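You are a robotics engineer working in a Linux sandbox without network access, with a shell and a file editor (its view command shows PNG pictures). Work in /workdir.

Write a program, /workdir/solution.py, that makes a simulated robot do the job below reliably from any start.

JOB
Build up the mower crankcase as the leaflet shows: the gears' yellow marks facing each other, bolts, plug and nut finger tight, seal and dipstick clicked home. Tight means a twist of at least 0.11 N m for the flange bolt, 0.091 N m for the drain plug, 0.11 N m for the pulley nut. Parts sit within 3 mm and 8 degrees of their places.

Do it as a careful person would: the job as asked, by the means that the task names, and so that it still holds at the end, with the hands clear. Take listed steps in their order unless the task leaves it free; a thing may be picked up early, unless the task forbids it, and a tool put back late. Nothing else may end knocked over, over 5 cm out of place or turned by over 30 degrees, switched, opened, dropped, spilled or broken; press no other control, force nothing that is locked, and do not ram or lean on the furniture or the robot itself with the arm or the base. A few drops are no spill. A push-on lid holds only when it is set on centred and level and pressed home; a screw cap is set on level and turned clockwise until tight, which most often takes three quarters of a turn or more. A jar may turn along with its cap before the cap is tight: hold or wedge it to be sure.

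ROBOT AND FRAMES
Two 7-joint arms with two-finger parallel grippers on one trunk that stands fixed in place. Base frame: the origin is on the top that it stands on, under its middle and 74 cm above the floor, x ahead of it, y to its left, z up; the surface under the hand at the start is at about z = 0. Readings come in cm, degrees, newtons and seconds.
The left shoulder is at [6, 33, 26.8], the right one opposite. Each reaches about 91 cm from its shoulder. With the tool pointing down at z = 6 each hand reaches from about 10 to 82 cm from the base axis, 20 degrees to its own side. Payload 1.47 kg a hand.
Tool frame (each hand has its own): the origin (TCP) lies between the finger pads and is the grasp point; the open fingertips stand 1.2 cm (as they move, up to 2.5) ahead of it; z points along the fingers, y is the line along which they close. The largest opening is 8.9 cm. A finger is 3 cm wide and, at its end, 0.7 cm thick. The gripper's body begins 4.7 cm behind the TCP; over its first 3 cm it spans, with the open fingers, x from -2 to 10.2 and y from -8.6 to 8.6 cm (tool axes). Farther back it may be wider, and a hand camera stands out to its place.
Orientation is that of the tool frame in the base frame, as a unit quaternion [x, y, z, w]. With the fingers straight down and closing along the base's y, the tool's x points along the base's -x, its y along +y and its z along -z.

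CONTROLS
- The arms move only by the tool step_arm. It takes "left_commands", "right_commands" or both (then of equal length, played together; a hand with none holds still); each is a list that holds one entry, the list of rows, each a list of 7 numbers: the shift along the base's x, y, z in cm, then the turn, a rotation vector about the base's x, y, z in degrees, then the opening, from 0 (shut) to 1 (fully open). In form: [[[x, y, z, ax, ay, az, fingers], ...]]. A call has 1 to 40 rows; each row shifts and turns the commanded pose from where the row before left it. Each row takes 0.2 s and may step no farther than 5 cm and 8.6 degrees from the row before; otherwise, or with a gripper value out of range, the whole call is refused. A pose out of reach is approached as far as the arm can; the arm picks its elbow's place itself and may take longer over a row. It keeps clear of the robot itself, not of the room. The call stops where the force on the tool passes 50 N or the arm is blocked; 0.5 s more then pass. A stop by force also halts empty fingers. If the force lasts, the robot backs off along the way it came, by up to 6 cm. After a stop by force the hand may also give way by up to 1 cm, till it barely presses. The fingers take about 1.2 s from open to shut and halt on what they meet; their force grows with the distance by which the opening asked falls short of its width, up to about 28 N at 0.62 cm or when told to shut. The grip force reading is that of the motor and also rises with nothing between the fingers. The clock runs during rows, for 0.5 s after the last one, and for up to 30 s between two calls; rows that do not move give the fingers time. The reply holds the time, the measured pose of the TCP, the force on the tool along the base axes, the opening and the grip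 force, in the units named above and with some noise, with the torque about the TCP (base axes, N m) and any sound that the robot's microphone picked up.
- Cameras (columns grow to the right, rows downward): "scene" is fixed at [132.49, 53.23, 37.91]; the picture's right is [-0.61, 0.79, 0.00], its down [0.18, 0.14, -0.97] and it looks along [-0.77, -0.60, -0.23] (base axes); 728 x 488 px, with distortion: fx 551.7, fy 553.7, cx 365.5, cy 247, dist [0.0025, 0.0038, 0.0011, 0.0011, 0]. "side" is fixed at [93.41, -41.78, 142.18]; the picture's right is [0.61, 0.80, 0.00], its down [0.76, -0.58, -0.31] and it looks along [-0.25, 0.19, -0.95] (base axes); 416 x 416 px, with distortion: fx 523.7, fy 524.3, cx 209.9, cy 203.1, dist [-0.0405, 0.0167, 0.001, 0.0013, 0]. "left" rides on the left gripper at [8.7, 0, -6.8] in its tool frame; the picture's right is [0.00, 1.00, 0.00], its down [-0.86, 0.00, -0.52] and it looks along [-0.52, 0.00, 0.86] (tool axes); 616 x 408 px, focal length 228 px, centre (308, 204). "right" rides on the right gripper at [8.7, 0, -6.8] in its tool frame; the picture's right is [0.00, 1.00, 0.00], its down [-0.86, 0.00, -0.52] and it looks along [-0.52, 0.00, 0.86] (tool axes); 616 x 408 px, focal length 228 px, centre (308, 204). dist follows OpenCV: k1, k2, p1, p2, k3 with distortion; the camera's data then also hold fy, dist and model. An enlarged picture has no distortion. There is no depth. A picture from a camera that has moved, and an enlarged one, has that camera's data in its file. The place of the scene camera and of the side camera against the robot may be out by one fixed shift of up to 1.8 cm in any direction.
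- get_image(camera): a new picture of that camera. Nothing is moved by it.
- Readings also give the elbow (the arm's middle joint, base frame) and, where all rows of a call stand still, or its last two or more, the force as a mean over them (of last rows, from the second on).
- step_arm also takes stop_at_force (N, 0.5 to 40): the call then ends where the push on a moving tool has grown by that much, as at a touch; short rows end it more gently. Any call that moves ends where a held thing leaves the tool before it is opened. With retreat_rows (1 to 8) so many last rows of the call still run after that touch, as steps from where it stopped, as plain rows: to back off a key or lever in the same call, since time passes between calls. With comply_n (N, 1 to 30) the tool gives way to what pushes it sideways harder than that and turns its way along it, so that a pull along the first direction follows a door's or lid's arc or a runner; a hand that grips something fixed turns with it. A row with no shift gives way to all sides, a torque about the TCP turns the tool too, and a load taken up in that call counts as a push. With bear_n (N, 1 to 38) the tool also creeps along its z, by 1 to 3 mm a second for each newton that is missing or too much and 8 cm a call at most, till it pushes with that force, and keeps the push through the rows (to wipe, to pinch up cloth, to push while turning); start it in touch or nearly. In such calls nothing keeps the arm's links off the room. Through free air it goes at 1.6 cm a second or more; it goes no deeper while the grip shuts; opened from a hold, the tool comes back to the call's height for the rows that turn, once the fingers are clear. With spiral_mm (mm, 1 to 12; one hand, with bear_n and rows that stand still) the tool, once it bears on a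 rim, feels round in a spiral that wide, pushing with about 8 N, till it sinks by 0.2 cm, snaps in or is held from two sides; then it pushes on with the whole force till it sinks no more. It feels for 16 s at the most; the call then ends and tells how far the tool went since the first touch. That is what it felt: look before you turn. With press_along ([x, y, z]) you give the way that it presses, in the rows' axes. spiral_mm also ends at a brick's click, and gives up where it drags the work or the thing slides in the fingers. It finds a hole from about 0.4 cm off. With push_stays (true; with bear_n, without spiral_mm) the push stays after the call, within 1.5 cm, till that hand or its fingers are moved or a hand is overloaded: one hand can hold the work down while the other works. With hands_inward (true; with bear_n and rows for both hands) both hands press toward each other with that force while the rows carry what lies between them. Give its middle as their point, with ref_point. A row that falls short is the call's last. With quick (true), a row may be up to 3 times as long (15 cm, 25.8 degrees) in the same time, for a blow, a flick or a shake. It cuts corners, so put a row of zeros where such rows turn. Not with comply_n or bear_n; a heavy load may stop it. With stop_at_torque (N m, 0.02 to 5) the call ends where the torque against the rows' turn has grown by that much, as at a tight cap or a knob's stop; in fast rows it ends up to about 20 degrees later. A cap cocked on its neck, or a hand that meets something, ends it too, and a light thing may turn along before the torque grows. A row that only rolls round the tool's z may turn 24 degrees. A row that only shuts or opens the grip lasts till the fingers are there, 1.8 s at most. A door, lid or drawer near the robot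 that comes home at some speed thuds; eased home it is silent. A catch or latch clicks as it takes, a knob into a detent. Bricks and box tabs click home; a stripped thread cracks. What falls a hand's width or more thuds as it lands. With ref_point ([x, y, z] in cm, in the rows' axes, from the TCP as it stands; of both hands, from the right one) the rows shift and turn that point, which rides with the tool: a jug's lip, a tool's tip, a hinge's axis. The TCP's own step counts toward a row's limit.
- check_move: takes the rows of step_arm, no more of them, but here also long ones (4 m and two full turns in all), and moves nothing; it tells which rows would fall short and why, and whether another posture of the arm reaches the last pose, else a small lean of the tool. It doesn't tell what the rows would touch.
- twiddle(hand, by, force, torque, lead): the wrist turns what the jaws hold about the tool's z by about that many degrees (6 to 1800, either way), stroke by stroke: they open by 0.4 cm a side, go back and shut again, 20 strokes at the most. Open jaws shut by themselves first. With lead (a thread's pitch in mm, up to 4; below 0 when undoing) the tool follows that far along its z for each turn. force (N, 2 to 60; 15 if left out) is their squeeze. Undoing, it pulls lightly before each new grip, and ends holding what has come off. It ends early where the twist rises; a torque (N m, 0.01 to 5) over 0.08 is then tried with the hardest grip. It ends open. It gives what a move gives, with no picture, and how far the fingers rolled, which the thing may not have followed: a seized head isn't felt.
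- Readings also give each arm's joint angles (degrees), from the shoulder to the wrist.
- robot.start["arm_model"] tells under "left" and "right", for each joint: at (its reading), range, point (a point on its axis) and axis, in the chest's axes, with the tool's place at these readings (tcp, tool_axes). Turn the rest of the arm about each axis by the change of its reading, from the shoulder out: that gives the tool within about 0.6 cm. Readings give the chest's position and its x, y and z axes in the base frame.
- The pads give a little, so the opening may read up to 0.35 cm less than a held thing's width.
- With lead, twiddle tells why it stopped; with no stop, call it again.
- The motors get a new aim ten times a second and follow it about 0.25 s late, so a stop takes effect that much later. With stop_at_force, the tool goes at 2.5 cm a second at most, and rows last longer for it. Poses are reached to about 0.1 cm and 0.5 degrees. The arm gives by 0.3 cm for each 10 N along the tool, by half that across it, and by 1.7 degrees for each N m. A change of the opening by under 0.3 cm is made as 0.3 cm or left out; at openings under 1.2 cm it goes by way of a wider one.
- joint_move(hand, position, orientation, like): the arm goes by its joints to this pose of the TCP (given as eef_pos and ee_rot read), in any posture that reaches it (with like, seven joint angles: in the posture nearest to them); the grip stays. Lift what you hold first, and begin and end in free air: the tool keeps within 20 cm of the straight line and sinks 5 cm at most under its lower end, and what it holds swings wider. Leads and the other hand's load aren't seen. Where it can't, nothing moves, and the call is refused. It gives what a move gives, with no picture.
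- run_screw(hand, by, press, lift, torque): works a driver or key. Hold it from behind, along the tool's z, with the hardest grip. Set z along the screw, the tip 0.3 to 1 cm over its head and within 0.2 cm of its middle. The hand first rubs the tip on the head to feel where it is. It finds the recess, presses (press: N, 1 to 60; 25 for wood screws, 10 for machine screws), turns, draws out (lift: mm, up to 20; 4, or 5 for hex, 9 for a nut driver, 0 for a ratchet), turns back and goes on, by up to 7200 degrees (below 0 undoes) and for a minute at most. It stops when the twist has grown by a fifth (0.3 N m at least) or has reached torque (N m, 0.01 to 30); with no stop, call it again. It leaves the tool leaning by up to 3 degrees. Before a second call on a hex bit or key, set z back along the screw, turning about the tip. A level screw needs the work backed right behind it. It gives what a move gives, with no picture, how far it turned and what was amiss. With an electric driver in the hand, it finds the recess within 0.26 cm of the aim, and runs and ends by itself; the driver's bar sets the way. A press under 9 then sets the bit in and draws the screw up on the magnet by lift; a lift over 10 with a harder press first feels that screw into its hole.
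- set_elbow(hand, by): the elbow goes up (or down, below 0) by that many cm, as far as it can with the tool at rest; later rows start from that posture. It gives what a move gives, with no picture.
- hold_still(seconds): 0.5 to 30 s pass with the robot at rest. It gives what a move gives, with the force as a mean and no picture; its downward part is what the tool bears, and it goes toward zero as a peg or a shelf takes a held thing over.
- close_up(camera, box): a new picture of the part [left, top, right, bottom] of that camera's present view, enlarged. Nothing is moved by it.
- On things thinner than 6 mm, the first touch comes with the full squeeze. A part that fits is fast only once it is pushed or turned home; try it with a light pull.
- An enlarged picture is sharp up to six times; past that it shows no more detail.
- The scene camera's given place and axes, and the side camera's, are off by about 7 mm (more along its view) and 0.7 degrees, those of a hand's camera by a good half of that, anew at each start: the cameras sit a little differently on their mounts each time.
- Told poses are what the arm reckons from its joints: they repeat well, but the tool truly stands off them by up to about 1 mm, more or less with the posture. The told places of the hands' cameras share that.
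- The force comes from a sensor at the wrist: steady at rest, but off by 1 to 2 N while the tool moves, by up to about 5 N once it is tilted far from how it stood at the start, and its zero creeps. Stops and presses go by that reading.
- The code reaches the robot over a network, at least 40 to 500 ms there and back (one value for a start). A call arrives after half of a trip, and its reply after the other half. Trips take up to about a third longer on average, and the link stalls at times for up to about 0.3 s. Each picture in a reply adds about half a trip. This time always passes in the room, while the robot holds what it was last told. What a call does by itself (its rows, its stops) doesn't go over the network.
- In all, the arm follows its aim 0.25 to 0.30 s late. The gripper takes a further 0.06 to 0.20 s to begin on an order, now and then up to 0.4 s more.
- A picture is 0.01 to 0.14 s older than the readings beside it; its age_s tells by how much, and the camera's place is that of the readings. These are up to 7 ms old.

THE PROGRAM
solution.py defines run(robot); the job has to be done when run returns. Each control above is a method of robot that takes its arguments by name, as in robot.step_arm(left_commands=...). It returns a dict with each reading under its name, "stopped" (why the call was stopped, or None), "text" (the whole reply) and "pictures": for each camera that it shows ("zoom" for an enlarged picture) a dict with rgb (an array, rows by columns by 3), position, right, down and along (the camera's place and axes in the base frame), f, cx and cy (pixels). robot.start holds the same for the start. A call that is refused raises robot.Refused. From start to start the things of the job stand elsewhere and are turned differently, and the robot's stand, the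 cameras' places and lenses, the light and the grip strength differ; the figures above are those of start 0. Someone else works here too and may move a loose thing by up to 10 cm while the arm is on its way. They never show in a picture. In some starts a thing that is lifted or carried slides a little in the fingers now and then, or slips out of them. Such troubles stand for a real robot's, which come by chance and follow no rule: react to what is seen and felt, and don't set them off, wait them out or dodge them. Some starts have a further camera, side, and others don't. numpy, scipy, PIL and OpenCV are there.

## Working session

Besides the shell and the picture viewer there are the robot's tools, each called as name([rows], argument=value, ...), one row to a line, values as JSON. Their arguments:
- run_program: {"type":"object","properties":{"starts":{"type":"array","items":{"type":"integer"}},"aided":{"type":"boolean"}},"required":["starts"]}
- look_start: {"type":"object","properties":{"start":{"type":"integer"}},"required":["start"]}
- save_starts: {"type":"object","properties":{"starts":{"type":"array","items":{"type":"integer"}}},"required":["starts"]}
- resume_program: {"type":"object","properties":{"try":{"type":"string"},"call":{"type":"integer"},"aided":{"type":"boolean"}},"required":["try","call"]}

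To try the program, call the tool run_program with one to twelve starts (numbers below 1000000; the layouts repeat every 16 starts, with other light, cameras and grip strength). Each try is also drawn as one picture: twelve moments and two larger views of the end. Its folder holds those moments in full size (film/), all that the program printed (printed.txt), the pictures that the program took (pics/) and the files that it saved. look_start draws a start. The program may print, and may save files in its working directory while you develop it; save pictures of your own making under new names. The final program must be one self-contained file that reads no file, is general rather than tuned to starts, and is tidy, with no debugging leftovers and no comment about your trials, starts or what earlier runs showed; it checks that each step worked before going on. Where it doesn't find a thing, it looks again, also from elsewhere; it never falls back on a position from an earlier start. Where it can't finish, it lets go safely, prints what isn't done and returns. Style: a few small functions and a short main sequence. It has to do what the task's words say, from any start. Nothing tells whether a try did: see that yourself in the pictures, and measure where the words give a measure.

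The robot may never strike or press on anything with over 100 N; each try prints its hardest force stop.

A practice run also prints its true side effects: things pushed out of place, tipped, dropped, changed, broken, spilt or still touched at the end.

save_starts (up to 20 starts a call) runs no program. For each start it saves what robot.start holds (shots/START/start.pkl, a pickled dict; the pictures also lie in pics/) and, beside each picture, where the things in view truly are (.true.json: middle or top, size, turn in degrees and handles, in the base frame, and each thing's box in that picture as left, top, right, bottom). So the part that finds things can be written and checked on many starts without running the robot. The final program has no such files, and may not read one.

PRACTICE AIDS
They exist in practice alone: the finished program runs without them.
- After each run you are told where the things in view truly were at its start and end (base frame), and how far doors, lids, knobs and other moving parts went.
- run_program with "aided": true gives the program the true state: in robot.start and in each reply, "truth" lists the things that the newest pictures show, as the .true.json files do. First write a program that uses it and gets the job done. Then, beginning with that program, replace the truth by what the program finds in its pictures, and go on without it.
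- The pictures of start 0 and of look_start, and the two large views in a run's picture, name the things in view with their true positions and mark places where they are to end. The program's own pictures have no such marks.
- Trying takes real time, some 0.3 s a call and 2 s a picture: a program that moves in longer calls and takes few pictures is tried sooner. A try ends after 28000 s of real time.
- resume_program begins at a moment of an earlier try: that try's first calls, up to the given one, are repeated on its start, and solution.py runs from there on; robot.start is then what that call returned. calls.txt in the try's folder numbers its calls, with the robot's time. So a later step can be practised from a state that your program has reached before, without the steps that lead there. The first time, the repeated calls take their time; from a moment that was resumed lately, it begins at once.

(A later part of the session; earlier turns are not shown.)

```bash
cd /workdir && cat src/f_bench.py src/g_grasps.py src/h_handling.py src/i_building.py
```

```text
# ---------------------------------------------------------------- the bench

class Bench:
    """Both hands, the case, the parts that lie about and those that are built in."""

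    def __init__(self, robot):
        readings = dict(robot.start)
        self.hands = [Hand(robot, name, readings) for name in ('left', 'right')]
        self.case, self.loose, self.built = shift(50), [], []
        self.ground, self.strays = Relief(self.case), itertools.cycle((0, -3, 1.5))

    def relief(self, without=None):
        return self.ground.with_parts(thing for thing in self.loose + self.built if thing is not without)

    def other(self, hand):
        return self.hands[hand is self.hands[0]]

    def park(self, hand):
        if hand.aim[1, 3] * hand.side < 47 or hand.aim[2, 3] < 25:
            hand.travel(downward((44, 48 * hand.side, 30), 180), self.relief())

    def bring(self, hand, goal):
        """Takes the hand to the goal after the other one has made room."""
        self.park(self.other(hand))
        hand.travel(goal, self.relief())

    def sight(self, hand, place):
        """The case's pose as it shows round this place from where the hand now stands."""
        top = ([Thing(Part('case', '', CASE, pieces=[CASE.marks[:, :3]]), self.case)]
               + [thing for thing in self.built if thing.part in (GASKET, COVER)])[-1]
        near = carry(top.pose, top.part.shape.marks[:, :3])
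        view = hand.look(near[np.argsort(norm((near - place)[:, :2]))[:len(near) // 3]], 0.3)
        if hand.load:
            view.blind |= view.silhouette(carry(hand.pose, hand.load.points), 3)
        expected = hand.case @ inv(self.case) @ top.pose
        seen, score = fit(top.part.shape, expected, [view], (.1, .1, .02, 0, 0, .1), shift(*place))
        return seen @ inv(expected) @ hand.case if score > 0.4 else hand.case

    def get_bearings(self):
        """Finds the case and, on it, how each camera really sits on its hand."""
        for hand in self.hands:
            self.bring(hand, downward((44, 5 * hand.side, 32), 180, 15))
            view = hand.look(box_corners(50, 0, 12, 24, 0) + RIM * Z)
            case = scan(CASE, [shift(50) @ turn(Z, yaw) for yaw in range(-12, 13, 3)], view, 16, 0.3)[0]
            views = [(hand.pose, view)]
            for place, yaw in (((0, 0, 24), 90), ((0, 0, 24), 270), ((-3, 20 * hand.side, 28), 180)):
                self.bring(hand, downward(carry(case, place), yaw))
                views.append((hand.pose, hand.look(carry(case, CASE.marks[:, :3]), 1.5)))
            hand.camera, hand.case, error = calibrate(views, case)
            if error > 1.5:
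                raise Failure('the crankcase was not found')
            self.case, self.ground = hand.case, Relief(hand.case)

    def survey(self):
        """Looks the whole board over, each time from other places, and notes where the loose parts lie."""
        views, board = [], carry(self.case, np.mgrid[-15:16, -40:41, 1:2].reshape(3, -1).T)
        stray = next(self.strays)
        for hand in sorted(self.hands, key=lambda hand: abs(hand.aim[1, 3])):
            tiles = []
            for x, y in ((11, 11), (-8, 11), (-8, 35), (10, 35)):
                middle = carry(self.case, (x + stray, (y + stray) * hand.side, 0))
                self.bring(hand, downward(middle + (-7, 0, 32), 180, 15))
                tiles.append(hand.look(box_corners(*middle[:2], 12, 15, 0), 0))
            wood = [view.sample(tints(view), view.project(board[view.shows(board)])[None])[0] for view in tiles]
            for view in tiles:
                view.wood = hand.wood = np.median(np.vstack(wood), 0)
            views += tiles
        wanted = [part for part in KIT if sum(thing.part is part for thing in self.built) < part.count]
        self.loose = inventory(views, self.case, wanted)

    def viewpoints(self, thing):
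        """A hand and two poses for it, from which its camera sees the thing from above and aslant."""
        relief, around, open_hand = self.relief(), self.relief(thing), gripper(FULL_GAP)
        for height, hiding in itertools.product(np.arange(6, 25, 2) + 1.5 * thing.part.radius, (0.1, 0.4)):
            for hand in sorted(self.hands, key=lambda hand: -hand.side * thing.middle[1]):
                now = heading(-hand.aim[:3, 0])
                for yaw in sorted(range(0, 360, 30), key=lambda yaw: abs(wrap(yaw - now))):
                    aslant = downward(thing.middle + height * Z, yaw)
                    poses = [aslant @ turn(Y, 10) @ shift(-8), aslant]
                    if all(relief.clearance(pose, open_hand) > 2 and hand.joints_for(pose) is not None
                           and around.hidden(thing, (pose @ hand.camera)[:3, 3]) < hiding for pose in poses):
                        return hand, poses
        raise Failure(f'no hand gets near the {thing.part.name}')

    def inspect(self, thing):
        """Replaces a loose thing by what a close look from two sides shows there, if anything."""
        hand, poses = self.viewpoints(thing)
        views = []
        for pose in poses:
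            self.bring(hand, pose)
            views.append(hand.look(thing.points, 2.5))
        self.loose.remove(thing)
        masks = free_colours(views[0], self.case, [other for other in self.loose if other.part not in SMALL])
        seen = [found for part in (SMALL if thing.vague else [thing.part])
                for found in candidates(part, views, masks[part.colour], hand.case, thing.pose)]
        seen = [found for found in seen if norm((found.middle - thing.middle)[:2]) < 2.5 and found.score > 0.33]
        if seen:
            best = max(seen, key=lambda found: found.score - 0.03 * norm((found.middle - thing.middle)[:2]))
            self.loose = [other for other in self.loose if not other.same(best)] + [best]
            return best
        return None

    def find(self, part):
        """A loose part of this kind, freshly seen, with its neighbours known."""
        for _ in range(3):
            while True:
                likely = [thing for thing in self.loose if (part in SMALL if thing.vague else thing.part is part)]
                if not likely:
                    break
                found = self.inspect(max(likely, key=lambda thing: thing.score))
                if found and found.part is part:
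                    for other in [other for other in self.loose if other.vague and other.gap_to(found) < 2.5]:
                        if other in self.loose:
                            self.inspect(other)
                    return min((thing for thing in self.loose if thing.part is part and not thing.vague),
                               key=lambda thing: norm(thing.middle - found.middle))
            self.survey()
        raise Failure(f'the {part.name} is nowhere to be seen')


# ---------------------------------------------------------------- grasps

class Grasp:
    """Where the tool stands in a part's frame, the width that it closes on, and how poor a hold that is."""

    def __init__(self, tool, width, cost=0.0):
        self.tool, self.width, self.cost = tool, width, cost


ROUND, FLATS = range(0, 360, 15), range(0, 360, 60)
# From above: the width, the lowest and the highest place for the fingertips, and the tool's yaws.
HANDLES = {
    CRANK_GEAR: (2.9, 1.1, 1.3, ROUND), CAMSHAFT: (1.4, 4.2, 4.8, ROUND), SPOOL: (1.24, 0.5, 1.0, ROUND),
    GOVERNOR_GEAR: (3.9, 0.25, 0.5, np.arange(0, 360, 22.5)), THRUST_WASHER: (3.4, -0.3, 0.08, ROUND),
    BEARING: (4.0, 0.6, 0.75, ROUND), DOWEL: (1.0, 1.5, 1.7, ROUND), GASKET: (0.72, -0.25, 0.08, (90, 270)),
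    COVER: (4.4, 2.0, 2.3, (0, 180)), BOLT: (1.3, 2.9, 3.05, FLATS), SEAL: (3.2, 0.4, 0.55, ROUND),
    DIPSTICK: (2.0, 4.5, 5.0, ROUND), PLUG: (1.6, 1.25, 1.5, FLATS), PULLEY: (5.4, 0.15, 1.3, ROUND),
    PULLEY_WASHER: (2.96, -0.2, 0.08, ROUND), NUT: (1.64, 0.3, 0.55, FLATS)}
GRIP_PLACES = {GASKET: [(-5.06, 1.4), (5.06, -1.4)], COVER: [CRANK]}
# By the lower end, which leaves the top to the other hand: the width and how far up the pads may come.
STEMS = {BOLT: (0.76, 2.45), DOWEL: (1.0, 1.2), DIPSTICK: (0.4, 3.25), PLUG: (0.94, 0.78), SPOOL: (1.8, 0.7)}


def top_grasps(part):
    width, lowest, highest, yaws = HANDLES[part]
    for place, yaw, share in itertools.product(GRIP_PLACES.get(part, [(0, 0)]), yaws, (0, 0.5, 1)):
        tips = lowest + share * (highest - lowest)
        yield Grasp(downward((*place, tips + fingertip(width)), yaw), width, 0.6 * share)


def stem_grasps(thing):
    """Grasps by the lower end of a part that lies on its side, with its top away from the camera, or on its head."""
    width, station = STEMS[thing.part]
    for flip in [np.eye(4)] + [thing.part.flip] * (thing.part is DOWEL):
        pose = thing.pose @ flip
        lean = tilt(pose)
        for yaw in ROUND if lean > 150 else ():
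            yield Grasp(flip @ turn(Z, yaw) @ shift(z=station - fingertip(width)), width)
        for angle, depth in itertools.product({max(lean, 72), 72, 81, 90, 100, 110}, (0.8, 0.6, 0.45, 0.3, 0.2)):
            margin = 1.55 + thing.part.radius * abs(np.tan(np.radians(angle - 90)))
            if abs(angle - lean) < 35 and angle < 115:
                tool = downward((0, 0, station), heading(-pose[2, :2]), -angle)
                yield Grasp(flip @ tool @ shift(margin, 0, depth - fingertip(width)), width,
                            0.01 * abs(angle - 90) + 0.005 * abs(angle - lean) + 0.25 / depth)


def loose_grasps(thing):
    """Any grasps from above, good enough to lay a part elsewhere."""
    along = heading(thing.pose[:3, 2])
    for yaw, slide, depth in itertools.product(ROUND, np.arange(-2.5, 2.6, 0.5), (0.15, 0.4, 0.7, 1.0, 1.4)):
        tool = downward((*thing.middle[:2], thing.points[:, 2].max() - 0.4 - depth), along + yaw) @ shift(slide)
        x, y, z = carry(inv(tool), thing.points).T
        held = y[(np.abs(x) < 1.2) & (z < -0.1)]
        if len(held) > 5 and np.ptp(held) < FULL_GAP - 1:
            tool = tool @ shift(0, (held.min() + held.max()) / 2, -fingertip(np.ptp(held)))
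            cost = 0.03 * abs(wrap(yaw, 90)) + 0.3 * abs(slide) + 0.2 / depth + 0.1 * np.ptp(held)
            yield Grasp(inv(thing.pose) @ tool, np.ptp(held), cost)


def strain(hand, pose):
    """How awkward it is for the arm to stand here and a little higher; infinite if it cannot."""
    joints = hand.joints_for(pose)
    if joints is None or hand.joints_for(shift(z=5) @ pose) is None:
        return np.inf
    return 0.02 * max(joints[1] - 45, 0) + 0.002 * abs(joints[6]) + 0.02 * max(abs(joints[6]) - 150, 0)


def pick_options(bench, thing, grasps, hands):
    """The grasps that have room round the thing, each with a hand and an opening, the best first."""
    relief, options = bench.relief(thing), []
    for grasp in grasps:
        pose = thing.pose @ grasp.tool
        for spare in (1.4, 0.9, 0.5):
            room = relief.leeway(pose, gripper(grasp.width + spare, grasp.width)) if tilt(pose) > 130 else -1
            if room >= 0:
                options.append((grasp.cost + 0.12 / (min(room, spare / 2) + 0.04), grasp, grasp.width + spare))
    best = {}
    for cost, grasp, opening in sorted(options, key=lambda option: option[0]):
        best.setdefault(grasp, (cost, opening))
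    options = [(cost + strain(hand, thing.pose @ grasp.tool), hand, grasp, opening)
               for grasp, (cost, opening) in itertools.islice(best.items(), 80) for hand in hands]
    return sorted((option for option in options if option[0] < np.inf), key=lambda option: option[0])


def placing(bench, hand, seat, grasp):
    """The best way for this hand to seat a part held so: its cost, the part's pose, and how far it has to drop."""
    relief, points, options = bench.relief().grown(0.1), gripper(grasp.width + 0.6, grasp.width), []
    for pose in seat.poses(hand.case):
        tool = pose @ grasp.tool
        drop = max(0.1 - relief.clearance(tool, points), 0)
        if drop < seat.drop:
            room = relief.leeway(shift(z=drop) @ tool, points)
            options.append((drop + 0.1 / (room + 0.1) + strain(hand, shift(z=drop) @ tool), pose, drop))
    return min(options, key=lambda option: option[0], default=(np.inf, None, 0))


# ---------------------------------------------------------------- picking, passing on, laying down

def measure(hand):
    """Finds how the held part now lies in the fingers."""
    part, tool = hand.load.part, hand.pose
    view = hand.look(carry(tool, hand.load.points), 0.9)
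    pose, pads = tool @ hand.load.pose, tool @ shift(z=fingertip(hand.gap) - 0.4)
    if part.period == 60:
        pose = orient(part, fit(part.shape, pose, [view], (.1, .05, .15, 1, 3, 3), pads)[0], [view])
    near = fit(part.shape, pose, [view], (.08, .05, .15, 1.5, 3, 3), pads)
    far = fit(part.shape, pose, [view], (.25, .1, .5, 4, 10, 6), pads, searches=2)
    pose, score = far if far[1] > near[1] + 0.04 else near
    hand.load = Thing(part, inv(tool) @ pose, score)
    if score < 0.3:
        raise Failure(f'the {part.name} is not seen in the fingers')


def close_on(hand, thing, width):
    hand.grip(0)
    if not 0.85 * width - 0.35 < hand.gap < 1.17 * width + 0.3 or hand.gap < 0.08:
        gap = hand.gap
        hand.grip(gap + 1)
        raise Failure(f'the fingers closed to {gap:.2f} cm on the {thing.part.name}')
    hand.load = Thing(thing.part, inv(hand.pose) @ thing.pose)


def release(hand, spare=0.7):
    hand.grip(hand.gap + spare)
    hand.load = None


def approach(hand, thing, grasp, spread):
    """From a little way back: a last look at the thing, then on to the grasp."""
    if any(spread):
        view = hand.look(thing.points, 1.2)
        pose, score = fit(thing.part.shape, thing.pose, [view], spread)
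        if score < 0.35 or norm(offset(thing.pose, pose)[:3]) > 0.5:
            raise Failure(f'the {thing.part.name} is not where it was seen')
        thing.pose = pose
    if hand.feel(thing.pose @ grasp.tool) > 0.25:
        raise Failure(f'the fingers met something on the way to the {thing.part.name}')


def pick(bench, thing, hand, grasp, opening):
    hand.grip(opening)
    bench.bring(hand, thing.pose @ grasp.tool @ shift(z=-3.5))
    in_view = bench.relief(thing).hidden(thing, (hand.pose @ hand.camera)[:3, 3]) < 0.35
    approach(hand, thing, grasp, np.array([.12, .12, .03, .5, .5, 1.5]) * in_view)
    close_on(hand, thing, grasp.width)
    bench.loose.remove(thing)
    hand.go(shift(z=4) @ hand.aim, 0.8)


def meeting(bench, giver, taker):
    """Where to pass a part held by its stem: the giver's pose and the taker's grasp, both hands leaning alike."""
    relief, lean = bench.relief().grown(1), (180 - tilt(giver.load.pose)) / 2
    outward = turn(X, taker.side * -lean)[:3, 1] * taker.side
    for z, y, x in itertools.product((9, 13, 17, 22), (-20, 20, -27, 27), (0, -5, 5)):
        pose = shift(*carry(bench.case, (x, y, z))) @ turn(X, -giver.side * lean) @ downward((0, 0, 0), -90 * giver.side)
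        part = pose @ giver.load.pose
        grasp = min(top_grasps(giver.load.part), key=lambda grasp: grasp.cost - (part @ grasp.tool)[:3, 0] @ outward)
        stands = [(giver, pose), (taker, part @ grasp.tool), (taker, part @ grasp.tool @ shift(z=-10))]
        if all(relief.clearance(stand, gripper(3)) > 2 and strain(hand, stand) < 0.7 for hand, stand in stands):
            return pose, grasp
    raise Failure('the hands find no place to meet')


def pass_on(bench, giver):
    """The other hand takes the part by its top; gives that hand."""
    taker, part = bench.other(giver), giver.load.part
    if giver.load.pose[0, 2] > 0.5:
        giver.load.pose = giver.load.pose @ part.flip
    measure(giver)
    pose, grasp = meeting(bench, giver, taker)
    bench.bring(giver, pose)
    taker.grip(grasp.width + 1.5)
    taker.travel(pose @ giver.load.pose @ grasp.tool @ shift(z=-10), bench.relief())
    measure(giver)
    thing = Thing(part, giver.pose @ giver.load.pose)
    taker.go(thing.pose @ grasp.tool @ shift(z=-2.5), 2)
    view = taker.look(thing.points, 1.2)
    for piece in fingers(giver.gap)[::len(FINGER)]:
        view.blind |= view.silhouette(carry(giver.pose, piece), 2)
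    thing.pose = fit(part.shape, thing.pose, [view], (.15, .15, .08, .5, .5, .5), taker.pose)[0]
    approach(taker, thing, grasp, [0])
    close_on(taker, thing, grasp.width)
    release(giver, 1.8)
    giver.back_off(9)
    taker.back_off(3)
    return taker


def lay_down(bench, hand):
    """Lays the held part on a free spot of the board: upright if it can stand, else with its top towards the robot."""
    part, relief, options = hand.load.part, bench.relief().grown(1), []
    for yaw, pitch in itertools.product(range(0, 360, 30), (0, -20, 20, -35, 35, -50, 50)):
        pose = downward((0, 0, 0), yaw, pitch) @ hand.load.pose
        lies = part in STEMS and (tilt(hand.load.pose) < 160 or part in (BOLT, DIPSTICK, PLUG))
        cost = abs(pitch) + 0.2 * abs(wrap(heading(pose[:3, 2]) - 180)) if lies else min(tilt(pose), 180 - tilt(pose))
        options.append((cost + 0.1 * abs(wrap(yaw - 180)), yaw, pitch))
    spots = sorted(np.mgrid[-10:11:2.5, -37:38:2.5].reshape(2, -1).T,
                   key=lambda spot: norm(carry(bench.case, (*spot, 0)) - (48, 20 * hand.side, 0)))
    for (_, yaw, pitch), spot in itertools.product(sorted(options), spots):
        pose = downward(carry(bench.case, (*spot, 0)), yaw, pitch)
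        pose = shift(z=BOARD + 0.03 - carry(pose, hand.points())[:, 2].min()) @ pose
        thing = Thing(part, pose @ hand.load.pose)
        around = ring(part.shape.size / 2 + 0.5, BOARD + 0.03, *thing.middle[:2])[::10]
        if (relief.clearance(pose, hand.points()) > 0 and abs(relief.above(around) - 0.03).max() < 0.1
                and strain(hand, pose) < 0.8):
            bench.bring(hand, shift(z=2) @ pose)
            hand.feel(shift(z=-0.2) @ pose, 0.25)
            release(hand, 1.5)
            hand.go(shift(z=5) @ hand.aim, 1.5, rest=0)
            thing.vague = part in SMALL
            bench.loose.append(thing)
            return
    raise Failure(f'there is no room to lay the {part.name} down')


def fetch(bench, seat):
    """Picks a part for the seat; gives the hand that holds it by its top, or None if it had to be laid better first."""
    thing = bench.find(seat.part)
    if seat.part in (DOWEL, NUT) and tilt(thing.pose) > 90:
        thing.pose = thing.pose @ seat.part.flip
    if tilt(thing.pose) < 45:
        options = pick_options(bench, thing, top_grasps(seat.part), bench.hands)[:160 // len(seat.yaws)]
        costs = [cost + placing(bench, hand, seat, grasp)[0] for cost, hand, grasp, _ in options]
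        if min(costs, default=np.inf) < np.inf:
            _, hand, grasp, opening = options[np.argmin(costs)]
            pick(bench, thing, hand, grasp, opening)
            return hand
    elif seat.part in STEMS:
        givers = [bench.other(hand) for hand in bench.hands
                  if placing(bench, hand, seat, next(top_grasps(seat.part)))[0] < np.inf]
        for _, hand, grasp, opening in pick_options(bench, thing, stem_grasps(thing), givers):
            pick(bench, thing, hand, grasp, opening)
            return pass_on(bench, hand)
    for _, hand, grasp, opening in pick_options(bench, thing, loose_grasps(thing), bench.hands):
        pick(bench, thing, hand, grasp, opening)
        return lay_down(bench, hand)
    raise Failure(f'the fingers have no room at the {seat.part.name}')


# ---------------------------------------------------------------- building in

class Seat:
    """Where a part belongs.

    entry: the height at which it starts to meet its mate. top: the height at which it is clear of everything.
    yaws: the turns in which it may sit. drop: how far it may slide down by itself where the hand cannot follow.
    """

    def __init__(self, part, place, z, entry, top=None, yaws=range(0, 360, 30), drop=0.5, finish=None):
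        self.part, self.place, self.entry, self.top = part, np.array([*place, z]), entry, top or entry
        self.yaws, self.drop, self.finish = yaws, drop, finish

    def poses(self, case):
        return [case @ shift(*self.place) @ turn(Z, yaw) for yaw in self.yaws]


def search(hand, goal):
    """Feels round for the way in when the part has come to rest short of its goal."""
    hand.rows([np.zeros(6)] * 3, bear_n=8, spiral_mm=3, press_along=[0, 0, -1])
    return hand.pose[2, 3] - goal[2, 3]


def insert(bench, hand, seat):
    """Lowers the held part into its seat, as far as the hand can follow; tells how far short it stopped."""
    measure(hand)
    _, pose, drop = placing(bench, hand, seat, Grasp(inv(hand.load.pose), hand.gap + 0.2))
    if pose is None:
        raise Failure(f'the {seat.part.name} lies badly in the fingers')
    bench.bring(hand, shift(z=seat.top + 0.9 - pose[2, 3]) @ pose @ inv(hand.load.pose))
    measure(hand)
    pose = bench.sight(hand, pose[:3, 3]) @ inv(hand.case) @ pose
    goal = shift(z=drop) @ pose @ inv(hand.load.pose)
    hand.feel(shift(z=max(seat.entry + 0.35 - pose[2, 3] - drop, 0)) @ goal)
    short = hand.feel(goal, 0.2)
    return short, goal


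def look_at_seat(bench, hand, seat):
    """The part as it is seen in its seat from a little above."""
    pose = max(seat.poses(hand.case), key=lambda pose: pose[:3, 0] @ hand.left_at[:3, 0])
    view = hand.look(carry(pose, seat.part.points), 1.5)
    best = max((fit(seat.part.shape, shift(z=z) @ pose, [view], (.04, .04, .3, 2, 2, 4)) for z in (0, 0.6, 1.2)),
               key=lambda found: found[1])
    return Thing(seat.part, *best)


THREAD = 17.15
SEATS = [
    Seat(CRANK_GEAR, CRANK, 7.63, 9.4, THREAD, yaws=[0], drop=2),
    Seat(CAMSHAFT, CAM_BORE, 4.95, 6.8, 7.2, yaws=[0]),
    Seat(GOVERNOR_GEAR, GOVERNOR_PIN, 7.6, 10.25, yaws=np.arange(0, 360, 22.5)),
    Seat(SPOOL, GOVERNOR_PIN, 9.0, 10.25),
    Seat(THRUST_WASHER, CRANK, 9.43, 13.5, THREAD, drop=1.5),
    Seat(BEARING, CRANK, 9.63, 13.5, THREAD),
    *[Seat(DOWEL, hole, 8.3, RIM) for hole in DOWEL_HOLES],
    Seat(GASKET, (0, 0), RIM, 10.7, THREAD, yaws=[0, 180]),
    Seat(COVER, (0, 0), LID, 12.0, THREAD, yaws=[0]),
    *[Seat(BOLT, hole, 8.7, 11.28) for hole in BOLT_HOLES],
    Seat(SEAL, CRANK, 12.13, 13.5, THREAD),
    Seat(DIPSTICK, DIPSTICK_HOLE, 7.74, 11.78),
    Seat(PLUG, DRAIN_HOLE, 11.13, 12.03),
    Seat(PULLEY, CRANK, 13.5, 15.5, THREAD, yaws=[0]),
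    Seat(PULLEY_WASHER, CRANK, 15.5, THREAD),
    Seat(NUT, CRANK, 15.8, THREAD)]
```

```bash
cd /workdir && cat dev/e7.py dev/hooks.py dev/log.py dev/views.py dev/build.py dev/fp.py; cat solution.py | tail -30
```

```text
def tell(r): say('   TEXT', ' '.join(l for l in r['text'].split('\n') if not l.startswith(('chest',)) and 'joint' not in l and 'elbow' not in l)[:900])
def one(b, seat):
    for attempt in range(3):
        hand = fetch(b, seat)
        if hand: break
    short, goal = insert(b, hand, seat); say(' SHORT', round(short, 2), 'part at', show(hand.pose @ hand.load.pose))
    part = seat.part
    z = (hand.pose @ hand.load.pose)[2, 3]
    if short > .25 and not (part in (BOLT, DIPSTICK, SEAL) and z < seat.entry - .5) and part not in (NUT, PLUG):
        measure(hand); short = search(hand, goal); say(' SEARCHED', round(short, 2))
        if short > .25: say(' again', hand.feel(shift(z=goal[2, 3] - hand.pose[2, 3]) @ hand.pose, .2))
    hand.left_at = hand.pose @ hand.load.pose
    if part in (BOLT, PLUG, NUT):
        for k in range(4):
            z0 = hand.pose[2, 3]
            r = hand.call('twiddle', hand=hand.name, by=1080, force=15, torque=.16, lead=1.25); tell(r); hand.aim = hand.pose
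            if r['stopped'] or 'rises' in r['text'] or 'rose' in r['text'] or hand.pose[2, 3] < goal[2, 3] - .1: break
        hand.load = None; hand.opening = hand.gap
    else:
        release(hand)
    hand.go(shift(z=max(seat.top + 1 - hand.left_at[2, 3], 4)) @ hand.aim, 1.5)
    hand.grip(6)
    t = look_at_seat(b, hand, seat); say(' SEATED', part.name, show(inv(hand.case) @ t.pose), seat.place, round(t.score, 2))
    if part in (SEAL, DIPSTICK):
        gap = 2.15 if part is SEAL else 0
        hand.grip(gap)
        T = downward(t.pose[:3, 3] * [1, 1, 0] + (t.pose[2, 3] + part.height + fingertip(gap)) * Z, heading(-hand.aim[:3, 0]))
        hand.go(shift(z=1) @ T); say(' touch', hand.feel(shift(z=-1) @ T, .2))
        for n in (15, 38):
            hand.rows([np.zeros(6)] * 10, bear_n=n); say(' pressed', n, hand.pose[2, 3] - fingertip(gap) - part.height)
        hand.go(shift(z=5) @ hand.aim, 1.5); hand.grip(6)
        t = look_at_seat(b, hand, seat); say(' SEATED', part.name, show(inv(hand.case) @ t.pose), seat.place, round(t.score, 2))
    b.built.append(t if part not in (GASKET, COVER) else Thing(part, max(seat.poses(b.case), key=lambda p: p[:3, 0] @ t.pose[:3, 0])))
def run(robot):
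    st = layout(robot); say('layout', st)
    plan = {0: range(0, 6), 1: range(6, 12), 2: [9, 14, 15, 16, 17, 18, 19]}[st % 3]
    b = Bench(robot)
    try:
        b.get_bearings(); b.survey()
    except Exception:
        say(traceback.format_exc()); print(traceback.format_exc()[-300:]); return
    for k in plan:
        say('STEP', k, SEATS[k].part.name)
        try: one(b, SEATS[k])
        except Exception as e:
            say('FAIL', traceback.format_exc() if not isinstance(e, Failure) else e); print(SEATS[k].part.name, str(e)[:80])
            try:
                for h in b.hands:
                    if h.aim[2, 3] < 22: h.aim = h.pose; h.go(shift(z=8) @ h.aim, 1.5)
                    if h.load: lay_down(b, h)
            except Exception as e:
                say('FAIL2', traceback.format_exc()); return


# ================================================================ DEV HOOKS
import pickle, sys, time, traceback
np.set_printoptions(precision=2, suppress=True, linewidth=200)
def say(*a):
    with open('out.txt', 'a') as f: print(*a, file=f)
def show(pose): return np.r_[pose[:3, 3], tilt(pose), heading(pose[:3, 2]), heading(pose[:3, 0])].round(2)
def who(skip=2):
    f, names = sys._getframe(skip), []
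    while f and len(names) < 5 and f.f_code.co_name != 'run':
        names.append(f.f_code.co_name); f = f.f_back
    return '<'.join(n for n in names if n not in ('rows', 'move', '<listcomp>', '<genexpr>'))
COUNT = dict(call=0, view=0, fit=0, tag='')
_call, _look, _fit = Hand.call, Hand.look, fit
def call(self, control, **a):
    COUNT['call'] += 1
    try: r = _call(self, control, **a)
    except Failure as e:
        COUNT['call'] -= 1; say('  REFUSED', control, e); raise
    if control not in ('close_up', 'get_image'):
        o = {k: v for k, v in a.items() if not k.endswith('commands') and k not in ('hand', 'position', 'orientation', 'like')}
        n = [len(v[0]) for k, v in a.items() if k.endswith('commands')]
        extra = ' '.join(l for l in r['text'].split('\n') if not l.startswith(('left_', 'right_', 'time_s', 'chest')) and 'joints allow' not in l)
        say(f"  #{COUNT['call']} t={r['time_s']:.0f} {self.name[0]} {control}{n or ''} {o or ''} {who()} p={self.reading('eef_pos')} f={self.reading('ft_force')} g={self.gap} {extra[:400]}")
    return r
def look(self, *a, **k):
    v = _look(self, *a, **k); v.number = COUNT['view']; COUNT['view'] += 1
    with open('views.pkl', 'ab') as f:
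        pickle.dump(dict(kind='view', number=v.number, png=cv2.imencode('.png', v.rgb)[1], f=v.f, centre=v.centre, pose=v.pose, tool=self.pose, gap=self.gap,
                         hand=self.name, case=self.case, wood=self.wood, blind=cv2.imencode('.png', v.blind)[1], who=who(), tag=COUNT['tag'], call=COUNT['call']), f)
    say(f'  view {v.number} {who()} f={v.f:.0f}')
    return v
def keep(**k):
    with open('views.pkl', 'ab') as f: pickle.dump(k, f)
_go = Hand.go
def go(self, *a, **k):
    _go(self, *a, **k)
    if k.get('rest', 1): say('     off', offset(self.aim, self.pose))
Hand.call, Hand.look, Hand.go = call, look, go
def fit(shape, pose, views, spread, *a, **k):
    r = _fit(shape, pose, views, spread, *a, **k)
    w = who()
    if not w.startswith(('candidates', 'calibrate')):
        name = next((p.name for p in KIT if p.shape is shape), 'case')
        keep(kind='fit', name=name, start=pose, pose=r[0], score=r[1], views=[v.number for v in views], who=w)
        about = a[0] if a and a[0] is not None else np.eye(4)
        d = offset(pose, r[0])
        say(f'  fit {name} v{views[0].number} {w.split("<")[0]} s={r[1]:.2f} d={np.r_[d[:3] @ about[:3, :3], d[3:] @ about[:3, :3]]} -> {show(r[0])}')
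    return r
_inspect, _pick = Bench.inspect, pick
def inspect(self, thing):
    r = _inspect(self, thing)
    say(f' inspect {thing.part.name}{"?" * thing.vague} {show(thing.pose)} ->', r and (r.part.name, show(r.pose), round(r.score, 2)))
    if r: keep(kind='fit', name=r.part.name, start=thing.pose, pose=r.pose, score=r.score, views=[COUNT['view'] - 2, COUNT['view'] - 1], who='inspect')
    return r
def pick(bench, thing, hand, grasp, opening):
    T = thing.pose @ grasp.tool
    say(f' pick {thing.part.name} {hand.name} tool {show(T)} in part {show(grasp.tool)} width {grasp.width:.2f} opening {opening:.2f} cost {grasp.cost:.2f} j {hand.joints_for(T).round()}')
    return _pick(bench, thing, hand, grasp, opening)
Bench.inspect = inspect
import sys,re
# usage: log.py RUN [step ...] [-v]  condensed log
args=[a for a in sys.argv[1:] if not a.startswith('-')]; v='-v' in sys.argv
L=open(f'/workdir/runs/{args[0]}/out.txt').read().split('\n'); step=prev=None
for l in L:
    if l.startswith('STEP'): step=l.split()[1]
    if args[1:] and step not in args[1:]: continue
    if step is None and not l.startswith(('FAIL','Trace')): continue
    if l.startswith(('  view','    ','  File','During','Traceback')) and not (l.startswith('     off') and '-o' in sys.argv) or not l: continue
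    if l.startswith('  #') and ('travel' in l or 'inspect' in l) and 'stopped' not in l and '-t' not in sys.argv: continue
    if not v and l.startswith('  #') and not re.search('stop|click|sound|thud|crack|spiral|bear|twiddle',l.replace("'stop_at_force'",'')): continue
    if l.startswith('  fit') and '-f' not in sys.argv: continue
    if l.startswith('  fit') and l.split(' s=')[0]==prev and '-ff' not in sys.argv: continue
    prev=l.split(' s=')[0]
    l=l.replace('np.float64','').replace('array','').replace("the force on the tool changed by as much as was asked; the commanded pose now lies on the row's line, as far along as the tool got",'TOUCH').replace("'press_along': [0, 0, -1]",'').replace(' hand)',')').replace('stopped in row','row')
    l=re.sub(r'\s+',' ',l).replace('[ ','[').replace(' ]',']').replace('step_arm','').replace("{'stop_at_force': 6}",'')
    l=re.sub(r'(\w+)(<\w+)(<\w+)*',r'\1\2',l)
    print(l[:int(next((a[2:] for a in sys.argv if a.startswith('-w')),260))])
import sys; sys.path.insert(0,'/workdir/dev')
from lib import *
# views.py cols width RUN:n,n,.. ...  (n with trailing '-' = no overlay)
PARTS={p.name:p.shape for p in KIT}; PARTS['case']=CASE
cols,w=int(sys.argv[1]),int(sys.argv[2]); ims=[]; labels=[]
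for a in sys.argv[3:]:
    run,ns=a.split(':'); R=records(run)
    for n in ns.split(','):
        k=int(n.rstrip('-')); v=toview([r for r in R if r['kind']=='view' and r['number']==k][0])
        F=[r for r in R if r['kind']=='fit' and k in r['views']]
        items=[] if n.endswith('-') or not F else [(lambda f:(PARTS[f['name']],f['pose']))(max(F,key=lambda f:f['score']))]
        ims.append(fitbox(draw(v,items,2 if w>700 else 1),w,w)); labels.append(f'{run.split("start")[1]}:{k} {v.who.split("<")[0]}')
montage(ims,cols,'/tmp/m.png',labels=labels)
import glob,sys
s=''.join(open(f).read() for f in sorted(glob.glob('/workdir/src/[a-z]_*.py')))
if len(sys.argv)>1:
    s+=open('/workdir/dev/hooks.py').read()
    for f in sys.argv[1:]: s+='\n'+open(f).read()
open('/workdir/solution.py','w').write(s); compile(s,'solution.py','exec'); print(len(s.split('\n')),'lines')
FP={0: [50.7, 9.1, 29.3, 34.6, -30.6, 33.4], 1: [35.9, 15.7, 35.5, 37.3, -11.8, 32.1], 2: [37.2, 12.2, 33.6, 35.3, -16.9, 35.6], 3: [43.0, 17.0, 30.3, 35.0, -17.5, 35.6], 4: [36.0, 15.3, 31.5, 35.8, -16.0, 35.9], 5: [38.6, 6.7, 35.2, 32.6, -21.8, 37.2], 6: [33.6, 20.1, 37.9, 36.5, -14.4, 34.2], 7: [41.2, 21.0, 32.4, 36.5, -14.2, 31.7], 8: [37.6, 10.9, 34.2, 37.7, -26.8, 35.0], 9: [38.4, 7.9, 32.8, 36.9, -27.9, 36.8], 10: [40.2, 22.9, 28.6, 38.0, -9.4, 36.5], 11: [42.6, 18.0, 29.0, 35.9, -15.8, 37.3], 12: [40.5, 22.5, 30.8, 55.0, -33.1, 30.8], 13: [37.3, 12.1, 34.4, 37.1, -12.7, 38.0], 14: [31.8, 4.4, 38.6, 41.4, -34.3, 30.9], 15: [46.2, 2.3, 32.8, 37.0, -27.8, 33.2]}
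def layout(robot): return min(FP,key=lambda k:norm(np.array(FP[k])-np.r_[robot.start['left_eef_pos'],robot.start['right_eef_pos']]))
def run(robot):
    def g(gap):
        r = robot.step_arm(right_commands=[[[0,0,0,0,0,0,gap/8.88]]])
        print(gap, r['right_finger_gap'], r['right_gripper_force'], [l for l in r['text'].split('\n') if 'heard' in l])
    g(0); robot.hold_still(seconds=2); g(2)
```

View /workdir/start0/pics/000_scene.png

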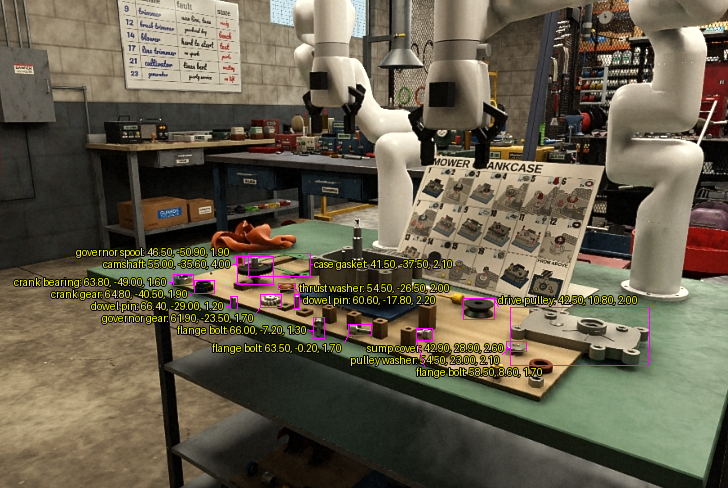

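```bash
cd /workdir && python3 - <<'E'
import json
d=json.load(open('shots/0/pics/000_side.true.json')) if __import__('os').path.exists('shots/0/pics/000_side.true.json') else None
import glob
print(glob.glob('shots/0/**/*',recursive=True)[:20])
for f in glob.glob('shots/0/**/*.true.json',recursive=True)[:1]:
    d=json.load(open(f)); 
    for t in (d if isinstance(d,list) else d.get('things',[])):
        if 'gasket' in str(t): print(t)
E
cat > solution.py <<'E'
def run(robot):
    def g(gap):
        r = robot.step_arm(right_commands=[[[0,0,0,0,0,0,gap/8.88]]])
        r = robot.step_arm(right_commands=[[[0,0,0,0,0,0,gap/8.88]]*2])
        print(gap, r['right_finger_gap'], r['right_gripper_force'], r['right_ft_force'], [l for l in r['text'].split('\n') if 'heard' in l])
    for x in (1.3, .85, 1.3, .76, 1.3, .73, 1.3, .70, 1.3, .68): g(x)
    r = robot.step_arm(right_commands=[[[0,0,.3,0,0,0,.68/8.88]]*8+[[0,0,0,0,0,0,.68/8.88]]*4])
    print(r['text'][-900:])
    robot.get_image(camera='right')
    r = robot.step_arm(right_commands=[[[0,0,-.3,0,0,0,.68/8.88]]*8+[[0,0,0,0,0,0,.68/8.88]]*4])
    g(2)
E
```

```text
['shots/0/start.pkl', 'shots/0/pics', 'shots/0/pics/000_scene.png', 'shots/0/pics/000_left.json', 'shots/0/pics/000_left.png', 'shots/0/pics/000_side.true.json', 'shots/0/pics/000_scene.json', 'shots/0/pics/000_scene.true.json', 'shots/0/pics/000_right.true.json', 'shots/0/pics/000_right.png', 'shots/0/pics/000_left.true.json', 'shots/0/pics/000_side.json', 'shots/0/pics/000_right.json', 'shots/0/pics/000_side.png']
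{'name': 'case gasket', 'centre': [41.5, -37.5, 2.1], 'size': [19.2, 14.3, 0.2], 'yaw': 90.0, 'tilt': 0, 'foot_top_z': [2.0, 2.2], 'box': [74, 176, 152, 246]}
```

resume_program(try="010_start10", call=130)

```text
start 10: the program ran to its end; ended at 290 s after 25 calls; force stops 0; side effects: none; picture: runs/013_start10/film.png
truly, at the start (base frame, cm): crank gear middle [63.4, -26.3, 1.9], turned 77.0 degrees; camshaft middle [59.0, -15.0, 4.2], turned 90.0 degrees; governor gear middle [62.0, -6.5, 1.7], turned 90.0 degrees; governor spool middle [59.3, -21.3, 1.9], turned 168.0 degrees; thrust washer middle [54.5, -6.5, 2.0], turned 90.0 degrees; crank bearing middle [54.0, -23.5, 1.6], turned 90.0 degrees; dowel pin middle [64.2, 1.2, 2.2], turned 80.0 degrees; dowel pin middle [66.1, -6.1, 1.2], turned -167.0 degrees; case gasket middle [41.5, -17.5, 2.1], turned 90.0 degrees; sump cover middle [41.5, 37.4, 2.6], turned 90.0 degrees; drive pulley middle [64.7, 46.3, 2.0], turned -103.0 degrees; pulley washer middle [54.5, 43.0, 2.1], turned 90.0 degrees; flange bolt middle [47.7, 24.0, 1.7], turned 23.0 degrees; flange bolt middle [63.2, 7.9, 1.7], turned 113.0 degrees; flange bolt middle [58.9, 27.3, 1.7], turned 29.0 degrees; flange bolt middle [66.7, 26.3, 0.7], turned 12.0 degrees
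truly, at the end (base frame, cm): crank gear middle [63.4, -26.3, 1.9], turned 77.0 degrees; camshaft middle [59.0, -15.0, 4.2], turned 90.0 degrees; governor gear middle [62.0, -6.5, 1.7], turned 90.0 degrees; governor spool middle [59.3, -21.3, 1.9], turned 168.0 degrees; thrust washer middle [54.5, -6.5, 2.0], turned 90.0 degrees; crank bearing middle [54.0, -23.5, 1.6], turned 90.0 degrees; dowel pin middle [43.5, 6.0, 9.7], turned 109.0 degrees; dowel pin middle [55.6, 14.1, 10.0], turned -146.0 degrees; case gasket middle [41.6, -17.5, 2.1], turned 90.0 degrees; sump cover middle [41.5, 37.4, 2.6], turned 90.0 degrees; drive pulley middle [64.7, 46.3, 2.0], turned -103.0 degrees; pulley washer middle [54.5, 43.0, 2.1], turned 90.0 degrees; flange bolt middle [47.7, 24.0, 1.7], turned 23.0 degrees; flange bolt middle [63.2, 7.9, 1.7], turned 113.0 degrees; flange bolt middle [58.9, 27.3, 1.7], turned 29.0 degrees; flange bolt middle [66.7, 26.3, 0.7], turned 12.0 degrees
1.3 1.32 0.0 [-0.4, 0.0, 0.1] []
0.85 0.84 0.1 [-0.3, 0.0, 0.1] []
1.3 1.32 0.1 [-0.5, 0.0, 0.3] []
0.76 0.67 0.6 [-0.4, 0.1, 0.2] []
1.3 1.29 0.1 [-0.4, 0.0, 0.1] []
0.73 0.81 0.1 [-0.4, 0.1, 0.2] []
1.3 1.29 0.0 [-0.4, 0.2, -0.1] []
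0.7 0.76 0.0 [-0.5, 0.2, -0.1] []
1.3 1.29 0.0 [-0.5, 0.2, -0.1] []
0.68 0.76 0.1 [-0.5, 0.1, 0.0] []
time_s: 284.4
left_eef_pos: [43.97, 48.04, 30.02]
left_ee_rot: [1.0, 0.001, 0.0, -0.002]
left_ft_force: [-0.3, 0.1, -0.4]
left_mean force: [-0.27, 0.34, -0.53]
left_ft_torque: [-0.03, -0.04, -0.01]
left_finger_gap: 8.88
left_gripper_force: 0.0
left_joint angles: [-19.1, -13.7, -2.1, 119.5, -0.7, 74.2, -20.8]
left_elbow: [4.2, 32.61, 56.5]
right_eef_pos: [36.46, -16.12, 6.55]
right_ee_rot: [0.707, 0.708, 0.0, -0.001]
right_ft_force: [-0.2, 0.0, -0.1]
right_mean force: [-0.15, -0.07, 0.03]
right_ft_torque: [0.01, -0.02, -0.01]
right_finger_gap: 0.76
right_gripper_force: 0.0
right_joint angles: [28.2, -4.7, 0.8, 153.3, 0.3, 31.5, -61.4]
right_elbow: [8.4, -31.61, 56.4]
right joints allow a turn about the tool's z of: [240.0, -110.0]
chest position: [-0.0, 0.01, 26.8]
chest axes: [[1.0, 0.0, 0.0], [0.0, 1.0, 0.0], [0.0, 0.0, 1.0]]
2 1.96 0.0 [-0.5, -0.1, 0.1] []
```

```bash
cd /workdir && cat > solution.py <<'E'
def run(robot):
    def g(gap):
        r = robot.step_arm(right_commands=[[[0,0,0,0,0,0,gap/8.88]]])
        a=(r['right_finger_gap'], r['right_gripper_force'])
        r = robot.step_arm(right_commands=[[[0,0,0,0,0,0,gap/8.88]]*2])
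        print(gap, a, r['right_finger_gap'], r['right_gripper_force'], [l for l in r['text'].split('\n') if 'heard' in l])
        return r['right_gripper_force']
    for x in (.68, .66, .64, .62, .60, .58, .56, .54, .5, .45):
        g(1.3)
        if g(x) > 3: break
    r = robot.step_arm(right_commands=[[[0,0,.3,0,0,0,x/8.88]]*8+[[0,0,0,0,0,0,x/8.88]]*4])
    print(r['right_finger_gap'], r['right_gripper_force'])
    robot.get_image(camera='right')
    r = robot.step_arm(right_commands=[[[0,0,-.3,0,0,0,x/8.88]]*8+[[0,0,0,0,0,0,x/8.88]]*4])
    g(2)
E
```

```text
(no output)
```

resume_program(try="010_start10", call=130)

```text
start 10: the program ran to its end; ended at 281 s after 17 calls; force stops 0; side effects: en gasket broken; picture: runs/014_start10/film.png
truly, at the start (base frame, cm): crank gear middle [63.4, -26.3, 1.9], turned 77.0 degrees; camshaft middle [59.0, -15.0, 4.2], turned 90.0 degrees; governor gear middle [62.0, -6.5, 1.7], turned 90.0 degrees; governor spool middle [59.3, -21.3, 1.9], turned 168.0 degrees; thrust washer middle [54.5, -6.5, 2.0], turned 90.0 degrees; crank bearing middle [54.0, -23.5, 1.6], turned 90.0 degrees; dowel pin middle [64.2, 1.2, 2.2], turned 80.0 degrees; dowel pin middle [66.1, -6.1, 1.2], turned -167.0 degrees; case gasket middle [41.5, -17.5, 2.1], turned 90.0 degrees; sump cover middle [41.5, 37.4, 2.6], turned 90.0 degrees; drive pulley middle [64.7, 46.3, 2.0], turned -103.0 degrees; pulley washer middle [54.5, 43.0, 2.1], turned 90.0 degrees; flange bolt middle [47.7, 24.0, 1.7], turned 23.0 degrees; flange bolt middle [63.2, 7.9, 1.7], turned 113.0 degrees; flange bolt middle [58.9, 27.3, 1.7], turned 29.0 degrees; flange bolt middle [66.7, 26.3, 0.7], turned 12.0 degrees
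truly, at the end (base frame, cm): crank gear middle [63.4, -26.3, 1.9], turned 77.0 degrees; camshaft middle [59.0, -15.0, 4.2], turned 90.0 degrees; governor gear middle [62.0, -6.5, 1.7], turned 90.0 degrees; governor spool middle [59.3, -21.3, 1.9], turned 168.0 degrees; thrust washer middle [54.5, -6.5, 2.0], turned 90.0 degrees; crank bearing middle [54.0, -23.5, 1.6], turned 90.0 degrees; dowel pin middle [43.5, 6.0, 9.7], turned 109.0 degrees; dowel pin middle [55.6, 14.1, 10.0], turned -146.0 degrees; case gasket middle [41.6, -17.5, 2.1], turned 90.0 degrees; sump cover middle [41.5, 37.4, 2.6], turned 90.0 degrees; drive pulley middle [64.7, 46.3, 2.0], turned -103.0 degrees; pulley washer middle [54.5, 43.0, 2.1], turned 90.0 degrees; flange bolt middle [47.7, 24.0, 1.7], turned 23.0 degrees; flange bolt middle [63.2, 7.9, 1.7], turned 113.0 degrees; flange bolt middle [58.9, 27.3, 1.7], turned 29.0 degrees; flange bolt middle [66.7, 26.3, 0.7], turned 12.0 degrees
1.3 (1.32, 0.0) 1.32 0.0 []
0.68 (0.67, 1.3) 0.67 1.1 []
1.3 (1.29, 0.0) 1.29 0.1 []
0.66 (0.67, 2.9) 0.67 2.8 []
1.3 (1.29, 0.0) 1.29 0.1 []
0.64 (0.67, 3.0) 0.67 3.8 []
0.67 2.4
2 (1.96, 0.0) 1.96 0.0 []
```

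```bash
cd /workdir && ls runs/014_start10 runs/014_start10/pics | tail -8; cat runs/014_start10/printed.txt | tail -3; cat > solution.py <<'E'
def run(robot):
    def g(gap):
        r = robot.step_arm(right_commands=[[[0,0,0,0,0,0,gap/8.88]]])
        a=(r['right_finger_gap'], r['right_gripper_force'])
        r = robot.step_arm(right_commands=[[[0,0,0,0,0,0,gap/8.88]]*2])
        print(gap, a, r['right_finger_gap'], r['right_gripper_force'], [l for l in r['text'].split('\n') if 'heard' in l])
        return r['right_gripper_force']
    for x in (.68, .66, .64):
        g(1.3); g(x)
    robot.hold_still(seconds=5)
    g(2)
E
```

```text
film.png
pics
printed.txt
solution.py

runs/014_start10/pics:
172_right.json
172_right.png
0.64 (0.67, 3.0) 0.67 3.8 []
0.67 2.4
2 (1.96, 0.0) 1.96 0.0 []
```

resume_program(try="010_start10", call=130)

```text
start 10: the program ran to its end; ended at 280 s after 15 calls; force stops 0; side effects: en gasket broken; picture: runs/015_start10/film.png
truly, at the start (base frame, cm): crank gear middle [63.4, -26.3, 1.9], turned 77.0 degrees; camshaft middle [59.0, -15.0, 4.2], turned 90.0 degrees; governor gear middle [62.0, -6.5, 1.7], turned 90.0 degrees; governor spool middle [59.3, -21.3, 1.9], turned 168.0 degrees; thrust washer middle [54.5, -6.5, 2.0], turned 90.0 degrees; crank bearing middle [54.0, -23.5, 1.6], turned 90.0 degrees; dowel pin middle [64.2, 1.2, 2.2], turned 80.0 degrees; dowel pin middle [66.1, -6.1, 1.2], turned -167.0 degrees; case gasket middle [41.5, -17.5, 2.1], turned 90.0 degrees; sump cover middle [41.5, 37.4, 2.6], turned 90.0 degrees; drive pulley middle [64.7, 46.3, 2.0], turned -103.0 degrees; pulley washer middle [54.5, 43.0, 2.1], turned 90.0 degrees; flange bolt middle [47.7, 24.0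, 1.7], turned 23.0 degrees; flange bolt middle [63.2, 7.9, 1.7], turned 113.0 degrees; flange bolt middle [58.9, 27.3, 1.7], turned 29.0 degrees; flange bolt middle [66.7, 26.3, 0.7], turned 12.0 degrees
truly, at the end (base frame, cm): crank gear middle [63.4, -26.3, 1.9], turned 77.0 degrees; camshaft middle [59.0, -15.0, 4.2], turned 90.0 degrees; governor gear middle [62.0, -6.5, 1.7], turned 90.0 degrees; governor spool middle [59.3, -21.3, 1.9], turned 168.0 degrees; thrust washer middle [54.5, -6.5, 2.0], turned 90.0 degrees; crank bearing middle [54.0, -23.5, 1.6], turned 90.0 degrees; dowel pin middle [43.5, 6.0, 9.7], turned 109.0 degrees; dowel pin middle [55.6, 14.1, 10.0], turned -146.0 degrees; case gasket middle [41.6, -17.5, 2.1], turned 90.0 degrees; sump cover middle [41.5, 37.4, 2.6], turned 90.0 degrees; drive pulley middle [64.7, 46.3, 2.0], turned -103.0 degrees; pulley washer middle [54.5, 43.0, 2.1], turned 90.0 degrees; flange bolt middle [47.7, 24.0, 1.7], turned 23.0 degrees; flange bolt middle [63.2, 7.9, 1.7], turned 113.0 degrees; flange bolt middle [58.9, 27.3, 1.7], turned 29.0 degrees; flange bolt middle [66.7, 26.3, 0.7], turned 12.0 degrees
1.3 (1.32, 0.0) 1.32 0.0 []
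0.68 (0.67, 1.3) 0.67 1.1 []
1.3 (1.29, 0.0) 1.29 0.1 []
0.66 (0.67, 2.9) 0.67 2.8 []
1.3 (1.29, 0.0) 1.29 0.1 []
0.64 (0.67, 3.0) 0.67 3.8 []
2 (1.96, 0.0) 1.96 0.0 []
```

View /workdir/runs/014_start10/pics/172_right.png

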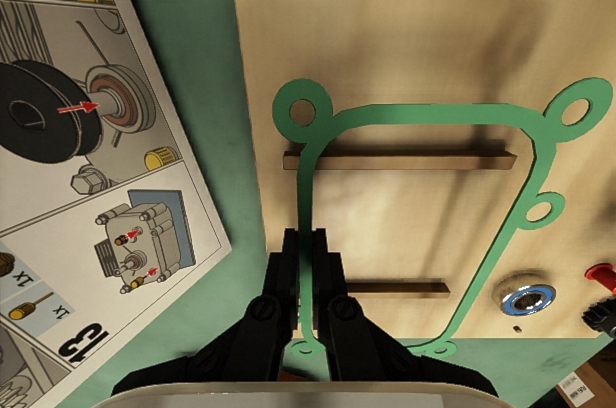

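```bash
cd /workdir && ls start0 start0/pics; ls pics tmp | head -40; python3 -c "
from PIL import Image
im=Image.open('runs/015_start10/film.png'); print(im.size)"
```

```text
start0:
pics

start0/pics:
000_left.json
000_left.png
000_right.json
000_right.png
000_scene.json
000_scene.png
000_side.json
000_side.png
pics:

tmp:
m0.png
m1.png
m2.png
m3.png
(1280, 1000)
```

```bash
cd /workdir && cat > solution.py <<'E'
import numpy as np
def run(robot):
    S=dict(gap=2.13, r=robot.start)
    def mv(d, n, **k):
        r = robot.step_arm(right_commands=[[[*(np.array(d)/n).tolist(),0,0,0,S['gap']/8.88]]*n+[[0,0,0,0,0,0,S['gap']/8.88]]*2], **k); S['r']=r
        print(r['right_eef_pos'], r['right_finger_gap'], r['right_gripper_force'], r['right_ft_force'], r['stopped'])
    def g(gap):
        S['gap']=gap; mv([0,0,0],1)
    mv([0,0,4],3); g(7.2)
    p=np.array(S['r']['right_eef_pos'])
    mv([41.55-p[0],-17.5+1.2-p[1],0],3)
    mv([0,0,3.25-p[2]],10, stop_at_force=6)
    robot.get_image(camera='right')
    g(7.7); g(8.88)
    mv([0,0,5],10)
    robot.get_image(camera='right')
    mv([0,0,-5],10)
    g(7); mv([0,0,5],3)
E
```

```text
(no output)
```

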